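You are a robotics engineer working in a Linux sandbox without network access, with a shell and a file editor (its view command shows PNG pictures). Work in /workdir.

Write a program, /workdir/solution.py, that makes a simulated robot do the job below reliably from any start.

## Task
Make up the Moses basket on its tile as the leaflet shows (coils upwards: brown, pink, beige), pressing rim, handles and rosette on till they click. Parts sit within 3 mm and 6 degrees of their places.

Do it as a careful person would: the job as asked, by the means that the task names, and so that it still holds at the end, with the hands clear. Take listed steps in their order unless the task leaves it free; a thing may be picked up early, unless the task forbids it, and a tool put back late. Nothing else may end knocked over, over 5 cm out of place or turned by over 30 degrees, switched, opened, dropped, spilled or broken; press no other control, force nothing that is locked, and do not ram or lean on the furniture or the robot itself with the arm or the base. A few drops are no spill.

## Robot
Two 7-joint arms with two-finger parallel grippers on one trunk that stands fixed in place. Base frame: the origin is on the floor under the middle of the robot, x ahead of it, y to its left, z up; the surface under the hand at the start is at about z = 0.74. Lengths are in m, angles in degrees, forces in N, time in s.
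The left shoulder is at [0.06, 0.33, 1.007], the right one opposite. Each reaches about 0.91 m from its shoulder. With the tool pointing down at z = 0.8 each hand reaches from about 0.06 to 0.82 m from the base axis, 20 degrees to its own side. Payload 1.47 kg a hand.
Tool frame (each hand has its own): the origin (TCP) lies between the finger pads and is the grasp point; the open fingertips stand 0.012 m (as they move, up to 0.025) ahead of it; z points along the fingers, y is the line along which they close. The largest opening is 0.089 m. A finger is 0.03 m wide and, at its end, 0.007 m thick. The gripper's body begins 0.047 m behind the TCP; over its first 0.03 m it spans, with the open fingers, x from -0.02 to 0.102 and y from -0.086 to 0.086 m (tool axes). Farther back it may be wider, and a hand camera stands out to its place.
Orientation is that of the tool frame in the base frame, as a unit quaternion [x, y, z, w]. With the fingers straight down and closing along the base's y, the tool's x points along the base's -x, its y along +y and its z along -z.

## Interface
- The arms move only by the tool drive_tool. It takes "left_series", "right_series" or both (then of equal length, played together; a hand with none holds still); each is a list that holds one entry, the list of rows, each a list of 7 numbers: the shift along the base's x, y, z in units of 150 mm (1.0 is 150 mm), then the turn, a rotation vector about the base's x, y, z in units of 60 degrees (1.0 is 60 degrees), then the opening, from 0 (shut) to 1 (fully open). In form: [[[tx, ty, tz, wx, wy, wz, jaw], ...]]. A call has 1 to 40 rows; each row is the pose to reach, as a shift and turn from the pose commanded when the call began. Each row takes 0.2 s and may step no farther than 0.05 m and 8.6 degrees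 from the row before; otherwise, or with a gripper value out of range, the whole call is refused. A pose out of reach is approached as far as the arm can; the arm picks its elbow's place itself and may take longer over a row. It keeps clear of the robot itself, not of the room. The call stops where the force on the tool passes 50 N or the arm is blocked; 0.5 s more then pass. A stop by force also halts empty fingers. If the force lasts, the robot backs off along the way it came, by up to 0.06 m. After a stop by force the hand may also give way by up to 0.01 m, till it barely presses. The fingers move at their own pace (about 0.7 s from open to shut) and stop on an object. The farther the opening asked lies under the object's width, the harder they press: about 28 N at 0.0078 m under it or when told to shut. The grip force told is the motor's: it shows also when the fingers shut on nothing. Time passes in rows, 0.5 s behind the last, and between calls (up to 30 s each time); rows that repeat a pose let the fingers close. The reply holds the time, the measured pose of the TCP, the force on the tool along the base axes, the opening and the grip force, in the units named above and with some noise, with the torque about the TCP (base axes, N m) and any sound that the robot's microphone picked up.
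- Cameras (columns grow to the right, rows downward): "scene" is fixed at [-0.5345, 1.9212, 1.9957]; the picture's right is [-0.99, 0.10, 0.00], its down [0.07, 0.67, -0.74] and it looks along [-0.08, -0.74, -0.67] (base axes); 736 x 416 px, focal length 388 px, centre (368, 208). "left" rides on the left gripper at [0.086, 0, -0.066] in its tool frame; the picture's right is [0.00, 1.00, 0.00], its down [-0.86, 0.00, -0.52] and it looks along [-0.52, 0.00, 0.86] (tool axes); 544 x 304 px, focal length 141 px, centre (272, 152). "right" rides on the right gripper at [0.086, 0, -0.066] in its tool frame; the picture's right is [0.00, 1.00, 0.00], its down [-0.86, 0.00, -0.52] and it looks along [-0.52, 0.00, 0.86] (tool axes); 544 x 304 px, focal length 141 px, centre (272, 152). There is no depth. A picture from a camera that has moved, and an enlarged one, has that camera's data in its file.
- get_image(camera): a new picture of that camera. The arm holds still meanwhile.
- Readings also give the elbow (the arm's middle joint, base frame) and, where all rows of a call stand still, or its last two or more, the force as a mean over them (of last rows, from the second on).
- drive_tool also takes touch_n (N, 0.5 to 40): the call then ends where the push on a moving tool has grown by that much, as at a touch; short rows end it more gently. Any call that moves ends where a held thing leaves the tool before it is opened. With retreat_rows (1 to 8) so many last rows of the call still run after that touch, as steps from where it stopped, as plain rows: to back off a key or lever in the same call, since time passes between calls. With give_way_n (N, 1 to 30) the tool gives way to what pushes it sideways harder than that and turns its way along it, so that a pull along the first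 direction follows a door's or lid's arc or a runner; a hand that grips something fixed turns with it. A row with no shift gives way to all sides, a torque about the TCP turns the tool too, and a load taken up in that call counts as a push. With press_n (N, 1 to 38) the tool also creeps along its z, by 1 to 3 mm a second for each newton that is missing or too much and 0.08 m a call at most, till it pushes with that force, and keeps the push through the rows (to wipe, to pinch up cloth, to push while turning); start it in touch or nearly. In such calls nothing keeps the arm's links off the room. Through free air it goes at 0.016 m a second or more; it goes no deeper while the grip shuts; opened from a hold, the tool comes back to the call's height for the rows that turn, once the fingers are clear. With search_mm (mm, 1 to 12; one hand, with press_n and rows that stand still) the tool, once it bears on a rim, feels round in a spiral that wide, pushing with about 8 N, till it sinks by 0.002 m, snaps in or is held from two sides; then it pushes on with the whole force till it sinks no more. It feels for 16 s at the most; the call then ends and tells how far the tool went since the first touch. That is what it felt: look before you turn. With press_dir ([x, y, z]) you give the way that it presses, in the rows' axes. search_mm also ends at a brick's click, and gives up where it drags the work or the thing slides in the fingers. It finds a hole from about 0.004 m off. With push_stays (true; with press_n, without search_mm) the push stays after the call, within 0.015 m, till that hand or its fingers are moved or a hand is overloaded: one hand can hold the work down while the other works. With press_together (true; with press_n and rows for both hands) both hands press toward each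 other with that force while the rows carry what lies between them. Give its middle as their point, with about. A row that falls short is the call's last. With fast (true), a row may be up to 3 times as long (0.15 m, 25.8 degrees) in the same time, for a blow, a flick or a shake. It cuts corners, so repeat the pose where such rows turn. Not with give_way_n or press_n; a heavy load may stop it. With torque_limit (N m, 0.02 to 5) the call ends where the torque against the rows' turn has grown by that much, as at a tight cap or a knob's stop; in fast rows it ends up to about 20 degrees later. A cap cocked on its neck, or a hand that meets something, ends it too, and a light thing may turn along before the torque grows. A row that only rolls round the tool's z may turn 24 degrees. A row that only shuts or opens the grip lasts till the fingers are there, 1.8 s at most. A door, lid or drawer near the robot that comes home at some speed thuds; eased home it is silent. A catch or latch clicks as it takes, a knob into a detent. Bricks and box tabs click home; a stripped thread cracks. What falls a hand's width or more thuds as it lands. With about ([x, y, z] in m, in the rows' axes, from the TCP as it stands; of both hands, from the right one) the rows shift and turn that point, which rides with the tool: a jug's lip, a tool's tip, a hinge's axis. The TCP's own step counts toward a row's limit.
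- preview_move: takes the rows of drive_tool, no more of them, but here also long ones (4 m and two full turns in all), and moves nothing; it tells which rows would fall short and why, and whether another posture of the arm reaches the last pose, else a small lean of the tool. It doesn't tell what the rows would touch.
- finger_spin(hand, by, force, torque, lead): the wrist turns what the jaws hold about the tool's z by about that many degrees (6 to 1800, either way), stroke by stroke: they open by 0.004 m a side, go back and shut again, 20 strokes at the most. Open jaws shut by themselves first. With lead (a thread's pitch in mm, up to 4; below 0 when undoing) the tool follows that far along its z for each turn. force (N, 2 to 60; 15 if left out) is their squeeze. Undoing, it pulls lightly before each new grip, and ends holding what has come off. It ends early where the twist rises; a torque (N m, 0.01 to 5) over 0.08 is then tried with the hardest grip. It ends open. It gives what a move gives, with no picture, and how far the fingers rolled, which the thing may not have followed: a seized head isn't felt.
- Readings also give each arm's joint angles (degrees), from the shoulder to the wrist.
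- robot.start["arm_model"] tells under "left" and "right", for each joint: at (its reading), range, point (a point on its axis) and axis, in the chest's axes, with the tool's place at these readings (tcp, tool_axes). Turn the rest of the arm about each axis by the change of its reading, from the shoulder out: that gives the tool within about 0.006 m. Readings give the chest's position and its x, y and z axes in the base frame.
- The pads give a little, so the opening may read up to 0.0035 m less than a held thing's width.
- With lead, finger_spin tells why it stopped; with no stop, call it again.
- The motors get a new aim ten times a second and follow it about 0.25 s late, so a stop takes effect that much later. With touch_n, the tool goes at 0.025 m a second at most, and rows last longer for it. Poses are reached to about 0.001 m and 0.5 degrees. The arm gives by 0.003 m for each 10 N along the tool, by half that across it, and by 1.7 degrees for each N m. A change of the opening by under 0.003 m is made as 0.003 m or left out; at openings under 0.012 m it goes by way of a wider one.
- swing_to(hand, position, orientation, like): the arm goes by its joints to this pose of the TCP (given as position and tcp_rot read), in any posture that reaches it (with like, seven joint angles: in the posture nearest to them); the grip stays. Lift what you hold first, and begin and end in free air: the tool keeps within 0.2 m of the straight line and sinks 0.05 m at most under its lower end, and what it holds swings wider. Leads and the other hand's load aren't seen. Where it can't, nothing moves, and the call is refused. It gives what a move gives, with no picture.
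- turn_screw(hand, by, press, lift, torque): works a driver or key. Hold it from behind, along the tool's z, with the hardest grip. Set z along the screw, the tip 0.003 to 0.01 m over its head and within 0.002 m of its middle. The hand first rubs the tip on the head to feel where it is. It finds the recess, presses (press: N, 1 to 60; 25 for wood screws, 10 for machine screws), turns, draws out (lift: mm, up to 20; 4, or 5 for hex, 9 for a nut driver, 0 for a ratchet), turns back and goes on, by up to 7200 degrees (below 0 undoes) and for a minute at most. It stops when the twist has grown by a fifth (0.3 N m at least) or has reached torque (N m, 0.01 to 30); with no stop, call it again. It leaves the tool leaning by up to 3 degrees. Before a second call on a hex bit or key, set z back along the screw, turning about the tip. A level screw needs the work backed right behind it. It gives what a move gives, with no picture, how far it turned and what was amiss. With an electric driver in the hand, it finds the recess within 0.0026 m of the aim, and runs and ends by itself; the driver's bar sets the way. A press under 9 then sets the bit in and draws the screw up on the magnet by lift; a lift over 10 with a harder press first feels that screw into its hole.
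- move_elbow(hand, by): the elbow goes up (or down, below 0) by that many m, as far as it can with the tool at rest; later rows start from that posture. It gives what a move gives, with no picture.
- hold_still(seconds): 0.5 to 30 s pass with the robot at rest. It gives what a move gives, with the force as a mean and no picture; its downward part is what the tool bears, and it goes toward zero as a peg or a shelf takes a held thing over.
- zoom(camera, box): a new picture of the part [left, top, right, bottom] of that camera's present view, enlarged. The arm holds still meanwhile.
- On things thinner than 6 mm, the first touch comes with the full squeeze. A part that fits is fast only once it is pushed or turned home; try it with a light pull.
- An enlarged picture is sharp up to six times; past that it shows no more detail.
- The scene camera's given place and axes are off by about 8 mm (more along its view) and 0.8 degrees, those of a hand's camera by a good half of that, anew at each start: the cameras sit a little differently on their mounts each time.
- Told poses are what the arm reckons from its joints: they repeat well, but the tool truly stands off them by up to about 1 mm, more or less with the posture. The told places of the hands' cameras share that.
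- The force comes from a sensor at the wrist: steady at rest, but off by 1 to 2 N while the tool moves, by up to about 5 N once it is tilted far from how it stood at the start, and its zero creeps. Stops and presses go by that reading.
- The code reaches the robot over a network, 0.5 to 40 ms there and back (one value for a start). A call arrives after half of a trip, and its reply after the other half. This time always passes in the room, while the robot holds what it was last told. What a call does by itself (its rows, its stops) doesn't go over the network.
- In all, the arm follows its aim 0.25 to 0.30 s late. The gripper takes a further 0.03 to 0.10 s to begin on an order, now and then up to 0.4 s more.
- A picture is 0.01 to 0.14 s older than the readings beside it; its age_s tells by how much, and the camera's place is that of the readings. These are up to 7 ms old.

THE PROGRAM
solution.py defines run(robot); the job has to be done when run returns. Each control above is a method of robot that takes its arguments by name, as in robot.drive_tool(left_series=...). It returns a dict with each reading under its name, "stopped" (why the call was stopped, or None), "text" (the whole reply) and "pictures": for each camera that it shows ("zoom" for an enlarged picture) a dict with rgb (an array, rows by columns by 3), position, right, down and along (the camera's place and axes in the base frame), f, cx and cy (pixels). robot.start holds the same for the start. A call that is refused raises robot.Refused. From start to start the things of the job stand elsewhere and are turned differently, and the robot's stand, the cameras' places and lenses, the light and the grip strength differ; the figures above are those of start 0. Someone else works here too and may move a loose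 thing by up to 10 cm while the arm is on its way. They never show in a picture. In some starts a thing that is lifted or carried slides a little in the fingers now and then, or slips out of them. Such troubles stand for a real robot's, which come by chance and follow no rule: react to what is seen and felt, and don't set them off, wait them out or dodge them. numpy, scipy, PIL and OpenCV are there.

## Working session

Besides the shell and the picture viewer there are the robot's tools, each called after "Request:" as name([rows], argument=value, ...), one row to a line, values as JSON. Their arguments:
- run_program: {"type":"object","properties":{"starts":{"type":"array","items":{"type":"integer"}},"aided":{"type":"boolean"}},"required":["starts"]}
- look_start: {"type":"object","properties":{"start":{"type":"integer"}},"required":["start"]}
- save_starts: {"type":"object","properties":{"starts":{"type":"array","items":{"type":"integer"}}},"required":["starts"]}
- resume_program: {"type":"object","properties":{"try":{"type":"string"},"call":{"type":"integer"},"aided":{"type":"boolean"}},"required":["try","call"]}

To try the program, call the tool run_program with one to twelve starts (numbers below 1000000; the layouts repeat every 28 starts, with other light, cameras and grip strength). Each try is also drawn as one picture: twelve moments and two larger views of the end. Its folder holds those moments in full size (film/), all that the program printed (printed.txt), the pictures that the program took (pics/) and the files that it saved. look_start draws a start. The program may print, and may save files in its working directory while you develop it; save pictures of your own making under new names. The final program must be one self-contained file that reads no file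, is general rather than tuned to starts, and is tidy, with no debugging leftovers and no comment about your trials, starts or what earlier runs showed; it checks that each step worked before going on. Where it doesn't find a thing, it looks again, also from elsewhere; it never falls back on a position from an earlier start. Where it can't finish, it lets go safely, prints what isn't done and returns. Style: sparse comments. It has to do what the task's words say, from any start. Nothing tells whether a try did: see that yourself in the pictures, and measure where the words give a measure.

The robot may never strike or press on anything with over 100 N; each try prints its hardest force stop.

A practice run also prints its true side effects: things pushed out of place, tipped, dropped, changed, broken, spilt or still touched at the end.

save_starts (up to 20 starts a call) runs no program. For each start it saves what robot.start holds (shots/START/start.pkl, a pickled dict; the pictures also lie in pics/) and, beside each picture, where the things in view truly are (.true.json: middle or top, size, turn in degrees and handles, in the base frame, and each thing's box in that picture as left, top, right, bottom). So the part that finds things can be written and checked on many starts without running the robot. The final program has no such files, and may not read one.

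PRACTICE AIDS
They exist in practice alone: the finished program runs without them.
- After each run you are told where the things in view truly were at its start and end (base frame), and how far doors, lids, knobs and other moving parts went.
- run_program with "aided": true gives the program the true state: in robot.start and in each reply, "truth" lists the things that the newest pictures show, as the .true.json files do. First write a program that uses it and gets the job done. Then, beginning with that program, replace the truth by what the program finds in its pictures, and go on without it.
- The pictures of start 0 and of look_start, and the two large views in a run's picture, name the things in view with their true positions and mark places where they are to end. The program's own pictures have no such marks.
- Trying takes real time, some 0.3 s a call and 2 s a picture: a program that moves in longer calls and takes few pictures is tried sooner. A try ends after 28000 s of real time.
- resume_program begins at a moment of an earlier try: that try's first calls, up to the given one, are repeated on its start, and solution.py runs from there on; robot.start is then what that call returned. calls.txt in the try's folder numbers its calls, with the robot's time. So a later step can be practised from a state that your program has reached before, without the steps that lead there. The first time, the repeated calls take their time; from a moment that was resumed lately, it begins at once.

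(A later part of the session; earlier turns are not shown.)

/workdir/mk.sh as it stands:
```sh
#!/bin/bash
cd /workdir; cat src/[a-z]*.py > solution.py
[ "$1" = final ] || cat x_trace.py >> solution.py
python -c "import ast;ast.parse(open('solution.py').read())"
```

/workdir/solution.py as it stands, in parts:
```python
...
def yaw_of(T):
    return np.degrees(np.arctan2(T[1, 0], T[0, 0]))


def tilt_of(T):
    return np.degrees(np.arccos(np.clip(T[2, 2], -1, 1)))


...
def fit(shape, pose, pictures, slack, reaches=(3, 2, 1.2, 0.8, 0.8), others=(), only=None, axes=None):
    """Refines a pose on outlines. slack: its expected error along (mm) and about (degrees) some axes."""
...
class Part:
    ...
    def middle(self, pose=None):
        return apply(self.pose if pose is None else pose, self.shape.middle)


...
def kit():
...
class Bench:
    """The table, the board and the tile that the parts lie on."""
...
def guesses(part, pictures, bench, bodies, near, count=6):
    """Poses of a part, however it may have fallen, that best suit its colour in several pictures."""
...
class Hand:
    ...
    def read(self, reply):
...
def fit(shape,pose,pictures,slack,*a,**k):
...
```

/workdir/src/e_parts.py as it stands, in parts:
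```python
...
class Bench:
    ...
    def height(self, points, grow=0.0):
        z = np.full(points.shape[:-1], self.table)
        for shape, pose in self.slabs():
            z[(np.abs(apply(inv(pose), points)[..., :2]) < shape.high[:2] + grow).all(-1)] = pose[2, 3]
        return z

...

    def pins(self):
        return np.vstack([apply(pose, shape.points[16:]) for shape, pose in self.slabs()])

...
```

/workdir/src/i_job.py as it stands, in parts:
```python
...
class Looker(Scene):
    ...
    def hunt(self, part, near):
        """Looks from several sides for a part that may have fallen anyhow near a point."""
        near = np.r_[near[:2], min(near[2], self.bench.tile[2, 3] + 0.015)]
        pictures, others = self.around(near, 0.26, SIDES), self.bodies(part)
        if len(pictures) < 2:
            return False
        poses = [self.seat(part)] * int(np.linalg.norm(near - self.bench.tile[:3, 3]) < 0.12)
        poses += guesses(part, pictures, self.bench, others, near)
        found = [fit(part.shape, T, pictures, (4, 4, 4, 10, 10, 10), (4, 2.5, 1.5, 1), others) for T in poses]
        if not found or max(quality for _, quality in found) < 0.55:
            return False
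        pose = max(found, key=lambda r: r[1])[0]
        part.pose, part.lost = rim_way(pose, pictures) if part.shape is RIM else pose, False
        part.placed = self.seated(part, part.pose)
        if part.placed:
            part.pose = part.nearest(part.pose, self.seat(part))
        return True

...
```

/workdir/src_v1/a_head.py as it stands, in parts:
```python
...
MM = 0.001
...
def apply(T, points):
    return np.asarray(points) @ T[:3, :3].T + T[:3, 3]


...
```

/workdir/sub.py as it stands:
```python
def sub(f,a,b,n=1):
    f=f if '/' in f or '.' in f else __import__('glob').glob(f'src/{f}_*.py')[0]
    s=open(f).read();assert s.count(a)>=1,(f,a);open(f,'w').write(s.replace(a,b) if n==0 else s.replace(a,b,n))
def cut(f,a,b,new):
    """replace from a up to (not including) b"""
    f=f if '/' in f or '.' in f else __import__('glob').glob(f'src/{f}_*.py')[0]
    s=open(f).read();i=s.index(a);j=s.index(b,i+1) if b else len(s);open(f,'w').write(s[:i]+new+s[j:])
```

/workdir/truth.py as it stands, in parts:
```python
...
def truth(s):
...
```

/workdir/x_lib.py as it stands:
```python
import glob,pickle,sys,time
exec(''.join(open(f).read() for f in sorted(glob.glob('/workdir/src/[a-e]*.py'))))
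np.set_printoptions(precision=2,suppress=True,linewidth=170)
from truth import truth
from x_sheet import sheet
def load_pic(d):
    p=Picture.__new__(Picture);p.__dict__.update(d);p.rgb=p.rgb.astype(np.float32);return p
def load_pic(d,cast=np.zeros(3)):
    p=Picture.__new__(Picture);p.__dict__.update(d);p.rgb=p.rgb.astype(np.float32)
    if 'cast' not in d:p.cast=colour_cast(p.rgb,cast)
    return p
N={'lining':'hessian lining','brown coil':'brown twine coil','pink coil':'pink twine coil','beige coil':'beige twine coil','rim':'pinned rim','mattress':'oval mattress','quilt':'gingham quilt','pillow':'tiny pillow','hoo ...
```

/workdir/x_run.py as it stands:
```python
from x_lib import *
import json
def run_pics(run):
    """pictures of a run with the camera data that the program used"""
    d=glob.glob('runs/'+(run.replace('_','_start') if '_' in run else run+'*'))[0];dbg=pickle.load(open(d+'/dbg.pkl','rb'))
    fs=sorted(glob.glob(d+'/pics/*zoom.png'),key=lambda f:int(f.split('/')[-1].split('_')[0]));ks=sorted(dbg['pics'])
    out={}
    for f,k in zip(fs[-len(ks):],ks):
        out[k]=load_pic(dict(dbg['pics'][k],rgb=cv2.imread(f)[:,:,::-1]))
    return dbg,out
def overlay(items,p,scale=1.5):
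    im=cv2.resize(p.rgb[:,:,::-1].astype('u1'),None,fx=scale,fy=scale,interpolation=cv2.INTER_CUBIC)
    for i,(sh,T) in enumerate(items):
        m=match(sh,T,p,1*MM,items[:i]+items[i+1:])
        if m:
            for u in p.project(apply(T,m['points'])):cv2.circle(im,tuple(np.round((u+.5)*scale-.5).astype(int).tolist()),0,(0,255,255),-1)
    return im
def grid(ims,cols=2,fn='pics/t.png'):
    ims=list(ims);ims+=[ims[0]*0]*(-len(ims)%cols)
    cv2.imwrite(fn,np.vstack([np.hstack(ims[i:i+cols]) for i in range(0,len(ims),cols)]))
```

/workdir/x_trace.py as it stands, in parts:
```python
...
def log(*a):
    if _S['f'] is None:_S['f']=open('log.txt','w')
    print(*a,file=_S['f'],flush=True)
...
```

```bash
cd /workdir; cat > lint.py <<'E'
import ast,builtins,symtable,sys,re
src=open(sys.argv[1] if len(sys.argv)>1 else 'solution.py').read();top=symtable.symtable(src,'s','exec')
known={s.get_name() for s in top.get_symbols() if s.is_assigned() or s.is_imported() or s.is_namespace()}|set(dir(builtins))
def walk(t):
    for s in t.get_symbols():
        if s.is_global() and s.is_referenced() and s.get_name() not in known:print('undefined',s.get_name(),'in',t.get_name())
        if t.get_type()=='function' and s.is_local() and s.is_assigned() and not s.is_referenced() and not s.is_parameter() and s.get_name()!='_' and not any(s.get_name() in c.get_identifiers() for c in t.get_children()):print('unused',s.get_name(),'in',t.get_name())
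    for c in t.get_children():walk(c)
walk(top)
tree=ast.parse(src);defs={n.name for n in ast.walk(tree) if isinstance(n,(ast.FunctionDef,ast.ClassDef))}
stores={n.attr for n in ast.walk(tree) if isinstance(n,ast.Attribute) and isinstance(n.ctx,ast.Store)}
for n in ast.walk(tree):
    if isinstance(n,ast.Attribute) and isinstance(n.value,ast.Name) and n.value.id in('self','hand','part','giver','taker','grip','job','bench','picture','shape') and n.attr not in defs|stores:print('attr?',n.value.id,n.attr,n.lineno)
for d in defs|{k for k in known-set(dir(builtins)) if k.isupper()}:
    if len(re.findall(r'\b'+d+r'\b',src))<2:print('never used',d)
E
./mk.sh final; python lint.py; ./mk.sh; cat > t_guess.py <<'E'
from x_run import *
dbg,P=run_pics('025_3');ks=sorted(P);print(ks[:25])
bench=Bench(*dbg['bench']);pics=[P[k] for k in ks[9:15]]
for p in pics:p.camera=p.told@dbg['fix']['right']
parts=kit();tr=truth(3)
for part in parts:
    k=[k for k in tr if k.startswith(N[part.name])]
    if not k:continue
    c=np.array(tr[k[0]]['centre'])
    if np.linalg.norm(c-bench.tile[:3,3])>.17:continue
    t=time.time();g=guesses(part,pics,bench,[],c+.02);t1=time.time()-t
    f=[fit(part.shape,T,pics,(4,4,4,10,10,10),(4,2.5,1.5,1)) for T in g]
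    print(part.name,c*1000,tr[k[0]]['yaw'],'%.1f %.1f s'%(t1,time.time()-t))
    for T,(F,q) in zip(g,f):print('   ',part.middle(T)*1000,'%.0f %.0f'%(yaw_of(T),tilt_of(T)),'->',part.middle(F)*1000,'%.0f %.0f q%.2f'%(yaw_of(F),tilt_of(F),q))
E
python t_guess.py
```

```text
unused r in oval
unused r in canopy
unused less in canopy
unused lead in canopy
unused tangent in find_edges
unused lines in find_edges
unused own in find_edges
unused T in errors
unused s in edges
unused to_camera in known_scene
unused only in calibrate
unused held in bodies
unused tool in fitters
never used run
[6, 9, 12, 18, 21, 24, 27, 30, 33, 35, 37, 39, 41, 43, 45, 54, 56, 58, 60, 62, 64, 66, 68, 76, 77]
pink coil [671.  73. 753.] 2.0 1.7 2.3 s
    [672.98  74.   753.21] -177 3 -> [672.32  73.96 754.42] -179 1 q0.82
    [671.92  72.93 761.62] 2 17 -> [672.32  73.96 754.44] 1 1 q0.82
    [670.38  71.14 771.14] 1 32 -> [669.39  71.7  767.65] -3 30 q0.39
    [676.41  71.93 763.95] -170 27 -> [674.99  73.68 757.84] -176 15 q0.39
    [671.18  65.61 778.53] 4 49 -> [670.82  68.55 773.53] 0 44 q0.26
    [666.4   67.99 778.2 ] 173 32 -> [666.18  69.69 774.81] 174 35 q0.37
rim [670. -30. 756.] -90.0 1.5 2.5 s
    [671.54 -29.55 756.51] 89 0 -> [671.08 -29.39 756.82] 90 0 q0.88
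    [671.34 -29.38 756.57] -89 1 -> [671.09 -29.4  756.82] -90 0 q0.93
    [669.61 -29.39 752.71] -87 178 -> [671.09 -29.43 750.85] -90 180 q0.91
    [668.59 -32.11 761.74] -82 7 -> [671.09 -29.4  756.83] -90 0 q0.93
    [668.37 -27.31 760.12] 82 5 -> [671.08 -29.39 756.82] 90 0 q0.88
    [664.88 -24.37 766.67] 71 15 -> [668.13 -25.74 761.24] 79 10 q0.45
first handle [415.  -7. 743.] 108.0 1.4 1.9 s
    [416.12  -6.41 743.43] 103 91 -> [415.22  -5.78 742.45] 108 99 q0.70
    [414.39  -8.54 750.97] -83 43 -> [412.12  -7.   750.12] -73 49 q0.38
    [416.08  -7.36 747.01] -81 63 -> [415.25  -6.04 745.4 ] -74 75 q0.33
    [416.45  -6.69 745.23] 1 79 -> [417.58  -6.86 747.39] 5 94 q0.13
    [412.48  -5.52 743.7 ] -133 94 -> [410.08  -4.15 742.22] -136 102 q0.16
    [411.72  -9.45 743.22] -24 94 -> [411.55 -11.31 744.21] -13 103 q0.16
second handle [415.  -7. 743.] 108.0 1.0 1.7 s
    [416.12  -6.41 743.43] 103 91 -> [415.22  -5.78 742.45] 108 99 q0.70
    [414.39  -8.54 750.97] -83 43 -> [412.12  -7.   750.12] -73 49 q0.38
    [416.08  -7.36 747.01] -81 63 -> [415.25  -6.04 745.4 ] -74 75 q0.33
    [416.45  -6.69 745.23] 1 79 -> [417.58  -6.86 747.39] 5 94 q0.13
    [412.48  -5.52 743.7 ] -133 94 -> [410.08  -4.15 742.22] -136 102 q0.16
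    [411.72  -9.45 743.22] -24 94 -> [411.55 -11.31 744.21] -13 103 q0.16
```

```bash
cd /workdir; python - <<'E'
from sub import *
sub('i',"""        if not found or max(quality for _, quality in found) < 0.55:
            return False
""","""        found = [(T, quality) for T, quality in found if quality > 0.55 and self.bench.sunk(part, T) < 3 * MM]
        if not found:
            return False
""")
sub('e',"""    def pins(self):""","""    def sunk(self, part, pose):
        points = apply(pose, part.shape.points)
        return (self.height(points, -3 * MM) - points[:, 2]).max()

    def pins(self):""")
E
./mk.sh
```

```text
(no output)
```

Request:
run_program(starts=[0,1,2,3,4,5,7,8,9,12,14,25], aided=true)

```text
start 0: the program ran to its end; ended at 1814 s after 909 calls; force stops 0; side effects: none; picture: runs/026_start0/film.png
truly, at the start (base frame, m): hessian lining middle [0.446, 0.109, 0.765], turned -47.0 degrees; brown twine coil middle [0.484, -0.508, 0.75], turned 140.0 degrees; pink twine coil middle [0.614, 0.074, 0.753], turned 75.0 degrees; beige twine coil middle [0.62, -0.305, 0.753], turned -90.0 degrees; oval mattress middle [0.73, 0.018, 0.758], turned 96.0 degrees; tiny pillow middle [0.63, 0.17, 0.754], turned -70.0 degrees; gingham quilt middle [0.715, -0.332, 0.753], turned 136.0 degrees; gingham hood middle [0.633, -0.507, 0.765], turned 90.0 degrees; pinned rim middle [0.689, -0.08, 0.756], turned -179.0 degrees; twine handle middle [0.404, -0.081, 0.743], turned -174.0 degrees; twine handle middle [0.533, -0.283, 0.752], turned 96.0 degrees; small marble tile middle [0.55, -0.13, 0.756], turned -90.0 degrees; green project board middle [0.635, -0.13, 0.747], turned -90.0 degrees
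truly, at the end (base frame, m): hessian lining middle [0.55, -0.129, 0.778], turned 91.0 degrees; brown twine coil middle [0.55, -0.129, 0.768], turned 91.0 degrees; pink twine coil middle [0.551, -0.129, 0.777], turned -90.0 degrees; beige twine coil middle [0.551, -0.129, 0.786], turned 91.0 degrees; oval mattress middle [0.73, 0.018, 0.758], turned 96.0 degrees; tiny pillow middle [0.63, 0.17, 0.754], turned -70.0 degrees; gingham quilt middle [0.715, -0.332, 0.753], turned 136.0 degrees; gingham hood middle [0.633, -0.507, 0.765], turned 90.0 degrees; pinned rim middle [0.689, -0.08, 0.756], turned -179.0 degrees; twine handle middle [0.404, -0.081, 0.743], turned -174.0 degrees; twine handle middle [0.533, -0.283, 0.752], turned 96.0 degrees
Not done: lining, brown coil, pink coil, beige coil, rim, mattress, quilt, pillow, hood, first handle, second handle, rosette - the lining was not found

start 1: the program ran to its end; ended at 1777 s after 895 calls; force stops 0; side effects: none; picture: runs/026_start1/film.png
truly, at the start (base frame, m): hessian lining middle [0.574, 0.068, 0.768], turned 14.0 degrees; brown twine coil middle [0.42, -0.262, 0.744], turned 97.0 degrees; pink twine coil middle [0.675, 0.045, 0.753], turned -90.0 degrees; beige twine coil middle [0.67, -0.305, 0.753], turned -90.0 degrees; oval mattress middle [0.794, 0.093, 0.758], turned 127.0 degrees; tiny pillow middle [0.63, 0.159, 0.754], turned 149.0 degrees; gingham quilt middle [0.8, -0.159, 0.753], turned 61.0 degrees; gingham hood middle [0.731, -0.374, 0.765], turned -15.0 degrees; pinned rim middle [0.739, -0.077, 0.756], turned -164.0 degrees; twine handle middle [0.596, 0.013, 0.752], turned -173.0 degrees; twine handle middle [0.56, -0.385, 0.752], turned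 -147.0 degrees; small marble tile middle [0.6, -0.13, 0.756], turned -90.0 degrees; green project board middle [0.685, -0.13, 0.747], turned -90.0 degrees
truly, at the end (base frame, m): hessian lining middle [0.441, -0.141, 0.759], turned 89.0 degrees; brown twine coil middle [0.441, -0.141, 0.749], turned 89.0 degrees; pink twine coil middle [0.441, -0.141, 0.764], turned 89.0 degrees; beige twine coil middle [0.67, -0.305, 0.753], turned -90.0 degrees; oval mattress middle [0.794, 0.093, 0.758], turned 127.0 degrees; tiny pillow middle [0.63, 0.159, 0.754], turned 149.0 degrees; gingham quilt middle [0.8, -0.159, 0.753], turned 61.0 degrees; gingham hood middle [0.731, -0.374, 0.765], turned -15.0 degrees; pinned rim middle [0.739, -0.077, 0.756], turned -164.0 degrees; twine handle middle [0.596, 0.013, 0.752], turned -173.0 degrees
Not done: lining, brown coil, pink coil, beige coil, rim, mattress, quilt, pillow, hood, first handle, second handle, rosette - the lining was not found

start 2: the program ran to its end; ended at 1575 s after 1037 calls; force stops 0; side effects: none; picture: runs/026_start2/film.png
truly, at the start (base frame, m): hessian lining middle [0.468, 0.182, 0.767], turned 83.0 degrees; brown twine coil middle [0.347, -0.369, 0.744], turned 64.0 degrees; pink twine coil middle [0.625, -0.005, 0.753], turned -90.0 degrees; beige twine coil middle [0.577, -0.404, 0.753], turned 140.0 degrees; oval mattress middle [0.746, -0.217, 0.758], turned 79.0 degrees; tiny pillow middle [0.7, 0.125, 0.754], turned -124.0 degrees; gingham quilt middle [0.738, -0.118, 0.753], turned 102.0 degrees; gingham hood middle [0.751, -0.427, 0.765], turned -52.0 degrees; pinned rim middle [0.67, -0.18, 0.756], turned -90.0 degrees; twine handle middle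 [0.543, -0.007, 0.752], turned 72.0 degrees; twine handle middle [0.43, -0.16, 0.743], turned 114.0 degrees; small marble tile middle [0.55, -0.18, 0.756], turned -90.0 degrees; green project board middle [0.635, -0.18, 0.747], turned -90.0 degrees
truly, at the end (base frame, m): hessian lining middle [0.546, -0.066, 0.778], turned -175.0 degrees; brown twine coil middle [0.545, -0.067, 0.768], turned -174.0 degrees; pink twine coil middle [0.545, -0.067, 0.777], turned 6.0 degrees; beige twine coil middle [0.545, -0.067, 0.786], turned -175.0 degrees; oval mattress middle [0.547, -0.066, 0.773], turned -177.0 degrees; gingham quilt middle [0.538, -0.067, 0.787], turned -176.0 degrees; gingham hood middle [0.584, -0.063, 0.815], turned -175.0 degrees; pinned rim middle [0.546, -0.066, 0.798], turned -175.0 degrees; twine handle middle [0.543, -0.04, 0.813], turned 5.0 degrees
Not done: rosette - the fingers did not shut on the rosette

start 3: the program ran to its end; ended at 2143 s after 1126 calls; force stops 0; side effects: none; picture: runs/026_start3/film.png
truly, at the start (base frame, m): hessian lining middle [0.45, 0.221, 0.765], turned -114.0 degrees; brown twine coil middle [0.495, -0.238, 0.753], turned 19.0 degrees; pink twine coil middle [0.671, 0.073, 0.753], turned 2.0 degrees; beige twine coil middle [0.62, -0.205, 0.753], turned -90.0 degrees; oval mattress middle [0.755, -0.049, 0.758], turned -88.0 degrees; tiny pillow middle [0.604, 0.224, 0.754], turned -135.0 degrees; gingham quilt middle [0.721, -0.139, 0.753], turned -175.0 degrees; gingham hood middle [0.675, -0.328, 0.765], turned -116.0 degrees; pinned rim middle [0.67, -0.03, 0.756], turned -90.0 degrees; twine handle middle [0.415, -0.007, 0.743], turned 108.0 degrees; twine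 handle middle [0.556, -0.328, 0.752], turned 100.0 degrees; small marble tile middle [0.55, -0.03, 0.756], turned -90.0 degrees
truly, at the end (base frame, m): hessian lining middle [0.551, -0.029, 0.778], turned 90.0 degrees; brown twine coil middle [0.551, -0.029, 0.768], turned 90.0 degrees; pink twine coil middle [0.551, -0.029, 0.777], turned -91.0 degrees; beige twine coil middle [0.551, -0.028, 0.786], turned 90.0 degrees; oval mattress middle [0.55, -0.028, 0.785], turned -92.0 degrees; tiny pillow middle [0.604, 0.224, 0.754], turned -135.0 degrees; gingham quilt middle [0.721, -0.139, 0.753], turned -175.0 degrees; gingham hood middle [0.675, -0.328, 0.765], turned -116.0 degrees; pinned rim middle [0.551, -0.029, 0.798], turned -91.0 degrees; twine handle middle [0.415, -0.007, 0.743], turned 108.0 degrees; twine handle middle [0.556, -0.328, 0.752], turned 100.0 degrees
Not done: mattress, quilt, pillow, hood, first handle, second handle, rosette - the mattress was not found

start 4: the program ran to its end; ended at 1330 s after 730 calls; force stops 0; side effects: none; picture: runs/026_start4/film.png
truly, at the start (base frame, m): hessian lining middle [0.506, 0.196, 0.766], turned 34.0 degrees; brown twine coil middle [0.542, -0.211, 0.753], turned -15.0 degrees; pink twine coil middle [0.664, 0.115, 0.753], turned 151.0 degrees; beige twine coil middle [0.658, -0.183, 0.753], turned 76.0 degrees; oval mattress middle [0.793, 0.158, 0.758], turned 75.0 degrees; tiny pillow middle [0.711, 0.298, 0.754], turned -6.0 degrees; gingham quilt middle [0.76, -0.195, 0.753], turned -90.0 degrees; gingham hood middle [0.651, -0.397, 0.765], turned 85.0 degrees; pinned rim middle [0.777, -0.092, 0.756], turned -113.0 degrees; twine handle middle [0.619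, 0.359, 0.752], turned -149.0 degrees; twine handle middle [0.567, -0.146, 0.752], turned 25.0 degrees; small marble tile middle [0.6, -0.03, 0.756], turned -90.0 degrees; green project board middle [0.685, -0.03, 0.747], turned -90.0 degrees
truly, at the end (base frame, m): hessian lining middle [0.601, -0.03, 0.778], turned -90.0 degrees; brown twine coil middle [0.601, -0.031, 0.768], turned 90.0 degrees; pink twine coil middle [0.6, -0.03, 0.777], turned 89.0 degrees; beige twine coil middle [0.601, -0.031, 0.786], turned -90.0 degrees; oval mattress middle [0.793, 0.158, 0.758], turned 75.0 degrees; gingham quilt middle [0.76, -0.195, 0.753], turned -90.0 degrees; gingham hood middle [0.651, -0.397, 0.765], turned 85.0 degrees; pinned rim middle [0.777, -0.092, 0.756], turned -113.0 degrees; twine handle middle [0.567, -0.146, 0.752], turned 25.0 degrees
Not done: lining, rim, mattress, quilt, pillow, hood, first handle, second handle, rosette - the lining was not found

start 5: the program ran to its end; ended at 1227 s after 734 calls; force stops 0; side effects: none; picture: runs/026_start5/film.png
truly, at the start (base frame, m): hessian lining middle [0.466, 0.212, 0.759], turned 75.0 degrees; brown twine coil middle [0.488, -0.31, 0.749], turned 14.0 degrees; pink twine coil middle [0.643, 0.128, 0.753], turned -100.0 degrees; beige twine coil middle [0.619, -0.218, 0.753], turned -155.0 degrees; oval mattress middle [0.782, 0.129, 0.758], turned -93.0 degrees; gingham quilt middle [0.816, -0.169, 0.753], turned -95.0 degrees; gingham hood middle [0.742, -0.384, 0.765], turned -153.0 degrees; pinned rim middle [0.738, -0.131, 0.756], turned 75.0 degrees; twine handle middle [0.476, -0.094, 0.743], turned -121.0 degrees; small marble tile middle [0.6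, -0.08, 0.756], turned -90.0 degrees
truly, at the end (base frame, m): hessian lining middle [0.6, -0.079, 0.778], turned -90.0 degrees; brown twine coil middle [0.6, -0.079, 0.768], turned -90.0 degrees; pink twine coil middle [0.6, -0.079, 0.777], turned 90.0 degrees; beige twine coil middle [0.6, -0.079, 0.786], turned 89.0 degrees; oval mattress middle [0.6, -0.078, 0.773], turned 88.0 degrees; gingham quilt middle [0.6, -0.086, 0.787], turned 90.0 degrees; gingham hood middle [0.6, -0.041, 0.815], turned -91.0 degrees; pinned rim middle [0.6, -0.079, 0.798], turned -91.0 degrees; twine handle middle [0.574, -0.079, 0.813], turned 89.0 degrees; twine handle middle [0.626, -0.08, 0.813], turned 88.0 degrees; ribbon rosette middle [0.599, -0.128, 0.805], turned 162.0 degrees

start 7: the program ran to its end; ended at 1438 s after 668 calls; force stops 0; side effects: none; picture: runs/026_start7/film.png
truly, at the start (base frame, m): hessian lining middle [0.534, 0.272, 0.769], turned -74.0 degrees; brown twine coil middle [0.462, -0.227, 0.751], turned 180.0 degrees; pink twine coil middle [0.625, 0.195, 0.753], turned -90.0 degrees; beige twine coil middle [0.678, -0.204, 0.753], turned 70.0 degrees; oval mattress middle [0.72, 0.185, 0.758], turned 141.0 degrees; tiny pillow middle [0.664, 0.299, 0.754], turned -134.0 degrees; gingham quilt middle [0.757, -0.063, 0.753], turned -156.0 degrees; gingham hood middle [0.576, -0.284, 0.765], turned -25.0 degrees; pinned rim middle [0.701, 0.071, 0.756], turned 45.0 degrees; twine handle middle [0.364, 0.119, 0.743], turned 25.0 degrees; twine handle middle [0.47, -0.31, 0.749], turned 177.0 degrees; small marble tile middle [0.55, 0.02, 0.756], turned -90.0 degrees; green project board middle [0.635, 0.02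, 0.747], turned -90.0 degrees
truly, at the end (base frame, m): hessian lining middle [0.534, 0.19, 0.768], turned -129.0 degrees; brown twine coil middle [0.467, -0.262, 0.751], turned 157.0 degrees; pink twine coil middle [0.637, 0.147, 0.753], turned -90.0 degrees; beige twine coil middle [0.689, -0.248, 0.753], turned 70.0 degrees; oval mattress middle [0.732, 0.137, 0.758], turned 141.0 degrees; gingham quilt middle [0.768, -0.108, 0.753], turned -157.0 degrees; gingham hood middle [0.586, -0.328, 0.765], turned -25.0 degrees; pinned rim middle [0.713, 0.025, 0.756], turned 45.0 degrees; twine handle middle [0.364, 0.119, 0.743], turned 25.0 degrees; twine handle middle [0.476, -0.335, 0.748], turned 144.0 degrees
Not done: lining, brown coil, pink coil, beige coil, rim, mattress, quilt, pillow, hood, first handle, second handle, rosette - the lining was not found

start 8: the program ran to its end; ended at 1638 s after 817 calls; force stops 0; side effects: none; picture: runs/026_start8/film.png
truly, at the start (base frame, m): hessian lining middle [0.593, 0.168, 0.768], turned -7.0 degrees; brown twine coil middle [0.496, -0.392, 0.75], turned 134.0 degrees; pink twine coil middle [0.675, -0.005, 0.753], turned -90.0 degrees; beige twine coil middle [0.67, -0.355, 0.753], turned -90.0 degrees; oval mattress middle [0.81, -0.016, 0.758], turned -84.0 degrees; tiny pillow middle [0.691, 0.068, 0.754], turned 105.0 degrees; gingham quilt middle [0.743, -0.129, 0.753], turned 103.0 degrees; gingham hood middle [0.798, -0.412, 0.765], turned -85.0 degrees; pinned rim middle [0.779, -0.252, 0.756], turned -138.0 degrees; twine handle middle [0.395, 0.005, 0.743], turned 132.0 degrees; twine handle middle [0.454, -0.125, 0.743], turned 7.0 degrees; small marble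 tile middle [0.6, -0.18, 0.756], turned -90.0 degrees; green project board middle [0.685, -0.18, 0.747], turned -90.0 degrees
truly, at the end (base frame, m): hessian lining middle [0.6, -0.181, 0.778], turned -90.0 degrees; brown twine coil middle [0.6, -0.181, 0.768], turned -90.0 degrees; pink twine coil middle [0.6, -0.18, 0.777], turned 90.0 degrees; beige twine coil middle [0.6, -0.182, 0.794], turned 90.0 degrees; oval mattress middle [0.81, -0.016, 0.758], turned -84.0 degrees; tiny pillow middle [0.691, 0.068, 0.754], turned 105.0 degrees; gingham quilt middle [0.743, -0.129, 0.753], turned 103.0 degrees; gingham hood middle [0.798, -0.412, 0.765], turned -85.0 degrees; pinned rim middle [0.779, -0.252, 0.756], turned -138.0 degrees; twine handle middle [0.395, 0.005, 0.743], turned 132.0 degrees; twine handle middle [0.454, -0.125, 0.743], turned 7.0 degrees; ribbon rosette middle [0.683, 0.112, 0.755], turned 147.0 degrees
Not done: lining, brown coil, pink coil, beige coil, rim, mattress, quilt, pillow, hood, first handle, second handle, rosette - the lining was not found

start 9: the program ran to its end; ended at 2138 s after 1355 calls; force stops 1, the hardest at 50 N; side effects: none; picture: runs/026_start9/film.png
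truly, at the start (base frame, m): hessian lining middle [0.485, 0.045, 0.768], turned -13.0 degrees; brown twine coil middle [0.313, -0.252, 0.744], turned -59.0 degrees; pink twine coil middle [0.682, 0.089, 0.753], turned 14.0 degrees; beige twine coil middle [0.63, -0.286, 0.753], turned 99.0 degrees; oval mattress middle [0.736, -0.018, 0.758], turned -149.0 degrees; tiny pillow middle [0.638, 0.176, 0.754], turned -55.0 degrees; gingham quilt middle [0.74, -0.174, 0.753], turned 140.0 degrees; gingham hood middle [0.626, -0.47, 0.765], turned 145.0 degrees; pinned rim middle [0.67, -0.13, 0.756], turned -90.0 degrees; twine handle middle [0.457, -0.054, 0.743], turned 146.0 degrees; twine handle middle [0.526, -0.264, 0.752], turned 41.0 degrees; ribbon rosette middle [0.627, 0.217, 0.755], turned 21.0 degrees; small marble tile middle [0.55, -0.13, 0.756], turned -90.0 degrees; green project board middle [0.635, -0.13, 0.747], turned -90.0 degrees
truly, at the end (base frame, m): hessian lining middle [0.55, -0.13, 0.778], turned 89.0 degrees; brown twine coil middle [0.55, -0.13, 0.768], turned 89.0 degrees; pink twine coil middle [0.551, -0.13, 0.777], turned -91.0 degrees; beige twine coil middle [0.55, -0.131, 0.786], turned -92.0 degrees; oval mattress middle [0.552, -0.13, 0.773], turned 89.0 degrees; gingham hood middle [0.551, -0.092, 0.815], turned -91.0 degrees; pinned rim middle [0.55, -0.13, 0.798], turned -91.0 degrees; twine handle middle [0.524, -0.13, 0.813], turned -91.0 degrees; twine handle middle [0.576, -0.131, 0.813], turned 89.0 degrees
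Not done: rosette - the rosette was not found

start 12: the program ran to its end; ended at 1866 s after 911 calls; force stops 0; side effects: none; picture: runs/026_start12/film.png
truly, at the start (base frame, m): hessian lining middle [0.546, 0.224, 0.768], turned -152.0 degrees; brown twine coil middle [0.501, -0.138, 0.75], turned 117.0 degrees; pink twine coil middle [0.675, 0.195, 0.753], turned -90.0 degrees; beige twine coil middle [0.727, -0.059, 0.753], turned -180.0 degrees; oval mattress middle [0.781, 0.202, 0.758], turned 99.0 degrees; tiny pillow middle [0.716, 0.285, 0.754], turned 151.0 degrees; gingham quilt middle [0.64, -0.184, 0.753], turned -117.0 degrees; gingham hood middle [0.762, -0.287, 0.765], turned -122.0 degrees; pinned rim middle [0.757, 0.068, 0.756], turned 158.0 degrees; twine handle middle [0.525, 0.019, 0.751], turned 89.0 degrees; twine handle middle [0.539, -0.337, 0.752], turned -178.0 degrees; small marble tile middle [0.6, 0.02, 0.756], turned -90.0 degrees; green project board middle [0.685, 0.02, 0.747], turned -90.0 degrees
truly, at the end (base frame, m): hessian lining middle [0.44, -0.019, 0.759], turned -90.0 degrees; brown twine coil middle [0.44, -0.019, 0.749], turned 90.0 degrees; pink twine coil middle [0.44, -0.019, 0.767], turned -90.0 degrees; beige twine coil middle [0.727, -0.059, 0.753], turned -180.0 degrees; oval mattress middle [0.781, 0.202, 0.758], turned 99.0 degrees; tiny pillow middle [0.716, 0.285, 0.754], turned 151.0 degrees; gingham quilt middle [0.64, -0.184, 0.753], turned -117.0 degrees; gingham hood middle [0.762, -0.287, 0.765], turned -122.0 degrees; pinned rim middle [0.757, 0.068, 0.756], turned 158.0 degrees; twine handle middle [0.524, 0.019, 0.751], turned 89.0 degrees; twine handle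 middle [0.539, -0.337, 0.752], turned -178.0 degrees; ribbon rosette middle [0.705, 0.328, 0.755], turned 145.0 degrees
Not done: lining, brown coil, pink coil, beige coil, rim, mattress, quilt, pillow, hood, first handle, second handle, rosette - the lining was not found

start 14: the program ran to its end; ended at 1304 s after 816 calls; force stops 1, the hardest at 50 N; side effects: none; picture: runs/026_start14/film.png
truly, at the start (base frame, m): hessian lining middle [0.496, 0.116, 0.768], turned 119.0 degrees; brown twine coil middle [0.546, -0.248, 0.753], turned -91.0 degrees; pink twine coil middle [0.625, 0.145, 0.753], turned -90.0 degrees; beige twine coil middle [0.62, -0.205, 0.753], turned -90.0 degrees; oval mattress middle [0.708, 0.162, 0.758], turned 95.0 degrees; tiny pillow middle [0.772, 0.253, 0.754], turned -47.0 degrees; gingham quilt middle [0.689, -0.182, 0.753], turned 20.0 degrees; gingham hood middle [0.7, -0.337, 0.765], turned 8.0 degrees; pinned rim middle [0.715, -0.001, 0.756], turned 10.0 degrees; twine handle middle [0.47, 0.196, 0.749], turned -69.0 degrees; twine handle middle [0.537, -0.346, 0.752], turned 108.0 degrees; small marble tile middle [0.55, -0.03, 0.756], turned -90.0 degrees; green project board middle [0.635, -0.03, 0.747], turned -90.0 degrees
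truly, at the end (base frame, m): hessian lining middle [0.551, -0.031, 0.778], turned -90.0 degrees; brown twine coil middle [0.551, -0.031, 0.768], turned 90.0 degrees; pink twine coil middle [0.55, -0.03, 0.777], turned 90.0 degrees; beige twine coil middle [0.551, -0.031, 0.786], turned 90.0 degrees; oval mattress middle [0.551, -0.032, 0.773], turned -93.0 degrees; gingham quilt middle [0.552, -0.037, 0.787], turned -89.0 degrees; gingham hood middle [0.55, 0.007, 0.815], turned -89.0 degrees; pinned rim middle [0.551, -0.031, 0.798], turned -89.0 degrees; twine handle middle [0.525, -0.031, 0.813], turned 91.0 degrees; twine handle middle [0.577, -0.03, 0.813], turned 91.0 degrees; ribbon rosette middle [0.551, -0.08, 0.805], turned 14.0 degrees

start 25: the program ran to its end; ended at 1806 s after 904 calls; force stops 0; side effects: none; picture: runs/026_start25/film.png
truly, at the start (base frame, m): hessian lining middle [0.549, 0.241, 0.768], turned -97.0 degrees; brown twine coil middle [0.48, -0.396, 0.753], turned 78.0 degrees; pink twine coil middle [0.581, 0.079, 0.753], turned -80.0 degrees; beige twine coil middle [0.721, -0.259, 0.753], turned -11.0 degrees; oval mattress middle [0.742, -0.001, 0.758], turned 167.0 degrees; tiny pillow middle [0.676, 0.205, 0.754], turned -159.0 degrees; gingham quilt middle [0.748, -0.127, 0.753], turned 124.0 degrees; gingham hood middle [0.709, -0.374, 0.765], turned 20.0 degrees; pinned rim middle [0.67, -0.13, 0.756], turned -90.0 degrees; twine handle middle [0.476, 0.106, 0.75], turned -4.0 degrees; twine handle middle [0.455, -0.163, 0.743], turned -42.0 degrees; small marble tile middle [0.55, -0.13, 0.756], turned -90.0 degrees; green project board middle [0.635, -0.13, 0.747], turned -90.0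 degrees
truly, at the end (base frame, m): hessian lining middle [0.557, -0.279, 0.768], turned 87.0 degrees; brown twine coil middle [0.558, -0.279, 0.758], turned -93.0 degrees; pink twine coil middle [0.557, -0.279, 0.782], turned 87.0 degrees; beige twine coil middle [0.721, -0.259, 0.753], turned -11.0 degrees; oval mattress middle [0.742, -0.001, 0.758], turned 167.0 degrees; tiny pillow middle [0.676, 0.205, 0.754], turned -159.0 degrees; gingham quilt middle [0.748, -0.127, 0.753], turned 124.0 degrees; gingham hood middle [0.709, -0.374, 0.765], turned 20.0 degrees; pinned rim middle [0.67, -0.13, 0.756], turned -90.0 degrees; twine handle middle [0.476, 0.106, 0.75], turned -6.0 degrees; twine handle middle [0.455, -0.163, 0.743], turned -42.0 degrees
Not done: lining, brown coil, pink coil, beige coil, rim, mattress, quilt, pillow, hood, first handle, second handle, rosette - the lining was not found
```

```bash
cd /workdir
cat > tr.sh <<'E'
#!/bin/bash
# tr.sh BATCH: troubles per start
for d in runs/$1_start*; do echo "${d##*_}: $(grep -h 'NOTE TROUBLE' $d/log.txt | sed 's/  NOTE TROUBLE \(the \)\?//' | uniq -c | tr -s ' ' | tr '\n' ';' | cut -c1-${2:-330}) $(grep -h '^END\|Error' $d/log.txt | tr '\n' ' ')"; done
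E
chmod +x tr.sh; ./tr.sh 026; grep -h VERDICT runs/026_start{5,14,9,2}/log.txt
```

```text
start0:  1 lining is not where it was; 3 lining was not found; 3 lining is not where it was; 3 lining was not found; END cpu 410 clock 1814.0 calls 909 
start1:  2 pink coil is not on its seat; 1 basket has moved; 1 fingers did not shut on the lining; 1 lining is not where it was; 8 lining was not found; END cpu 366 clock 1776.8 calls 895 
start12:  1 pink coil slipped out; 1 pink coil is not on its seat; 1 basket has moved; 1 fingers did not shut on the lining; 1 lining is not where it was; 8 lining was not found; END cpu 383 clock 1866.0 calls 911 
start14:  3 first handle slipped out; 2 fingers did not shut on the first handle; 1 first handle slipped out; END cpu 119 clock 1304.1 calls 816 
start2:  1 rosette is not on its seat; 1 rosette is not where it was; 4 basket has moved; 1 fingers did not shut on the rosette; END cpu 141 clock 1575.2 calls 1037 
start25:  1 brown coil is not on its seat; 1 basket has moved; 1 lining is not on its seat; 1 basket has moved; 2 fingers did not shut on the lining; 1 lining is not where it was; 6 lining was not found; END cpu 437 clock 1805.5 calls 904 
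start3:  1 brown coil slipped out; 1 rim is not on its seat; 1 basket has moved; 1 rim slipped out; 1 rim is not on its seat; 1 mattress slipped out; 1 mattress is not on its seat; 7 mattress was not found; END cpu 410 clock 2143.0 calls 1126 
start4:  10 lining was not found; END cpu 339 clock 1330.1 calls 730 
start5:  1 rim is not on its seat; END cpu 156 clock 1226.6 calls 734 
start7:  2 lining slipped out; 1 lining was not found; 2 lining slipped out; 5 lining was not found; END cpu 350 clock 1438.1 calls 668 
start8:  1 beige coil is not on its seat; 1 lining is not where it was; 8 lining was not found; END cpu 338 clock 1638.0 calls 817 
start9:  1 mattress has moved; 1 fingers did not shut on the second handle; 1 second handle slipped out; 1 fingers did not shut on the second handle; 1 second handle slipped out; 2 fingers did not shut on the second handle; 2 second handle slipped out; 1 rosette is not on its seat; 1 rosette is not where it was; 3 basket has moved; 3 ro END cpu 204 clock 2138.3 calls 1355 
VERDICT tile [600. -80. 756. -90.   0.] | lining -1,0,-1 y0 t0; brown  -1,0,0 y0 t0; pink c -1,0,0 y0 t0; beige  -1,0,0 y-1 t0; rim -1,0,0 y-1 t0; mattre -2,0,-0 y-2 t0; quilt -3,0,0 y0 t0; pillow -2,1,0 y2 t0; hood -2,0,0 y-1 t4; first  0,-0,1 y-2 t0; second -1,0,1 y-1 t0; rosett -1,-1,1 y-0 t0
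VERDICT tile [550. -30. 756. -90.   0.] | lining 1,1,-1 y0 t0; brown  1,1,0 y0 t0; pink c 0,0,0 y0 t0; beige  1,1,0 y0 t0; rim 1,1,0 y1 t0; mattre 2,1,-0 y-3 t0; quilt -2,2,0 y1 t0; pillow 1,2,0 y3 t0; hood 0,0,0 y1 t4; first  0,1,1 y1 t0; second 1,1,1 y1 t0; rosett 1,1,1 y-0 t0
VERDICT tile [ 551. -130.  756.  -90.    0.] | lining 0,-1,-1 y-1 t0; brown  0,-1,0 y-1 t0; pink c 0,0,0 y-1 t0; beige  1,-1,0 y-2 t0; rim 0,-1,0 y-1 t0; mattre 0,1,-0 y-1 t0; quilt 1,0,0 y0 t0; pillow 1,-1,0 y1 t0; hood -1,0,0 y-1 t4; first  1,-1,1 y-1 t0; second 0,-1,1 y-1 t0; rosett 142,-31,-49 y-0 t0
VERDICT tile [ 562.  -85.  756. -105.    0.] | lining -14,-20,-1 y-70 t0; brown  -13,-21,0 y-69 t0; pink c -13,-21,0 y-69 t0; beige  -13,-21,0 y-70 t0; rim -14,-20,0 y-70 t0; mattre -14,-19,-0 y-72 t0; quilt -20,-28,0 y-71 t0; pillow 5,4,0 y-70 t0; hood 10,16,0 y-70 t4; first  -39,-56,1 y-70 t0; second -39,-4,1 y-70 t0; rosett 92,-5,-49 y-0 t0
```

```bash
cd /workdir && wc -l src/*.py && ls runs | tail -15
```

```text
   87 src/a_head.py
   28 src/b2_gripper.py
   62 src/b_kin.py
  111 src/c_shapes.py
  194 src/d_vision.py
  357 src/e_parts.py
  145 src/f_hand.py
   79 src/g_grips.py
  172 src/h_plan.py
  609 src/i_job.py
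 1844 total
025_start3
025_start5
025_start6
026_start0
026_start1
026_start12
026_start14
026_start2
026_start25
026_start3
026_start4
026_start5
026_start7
026_start8
026_start9
```

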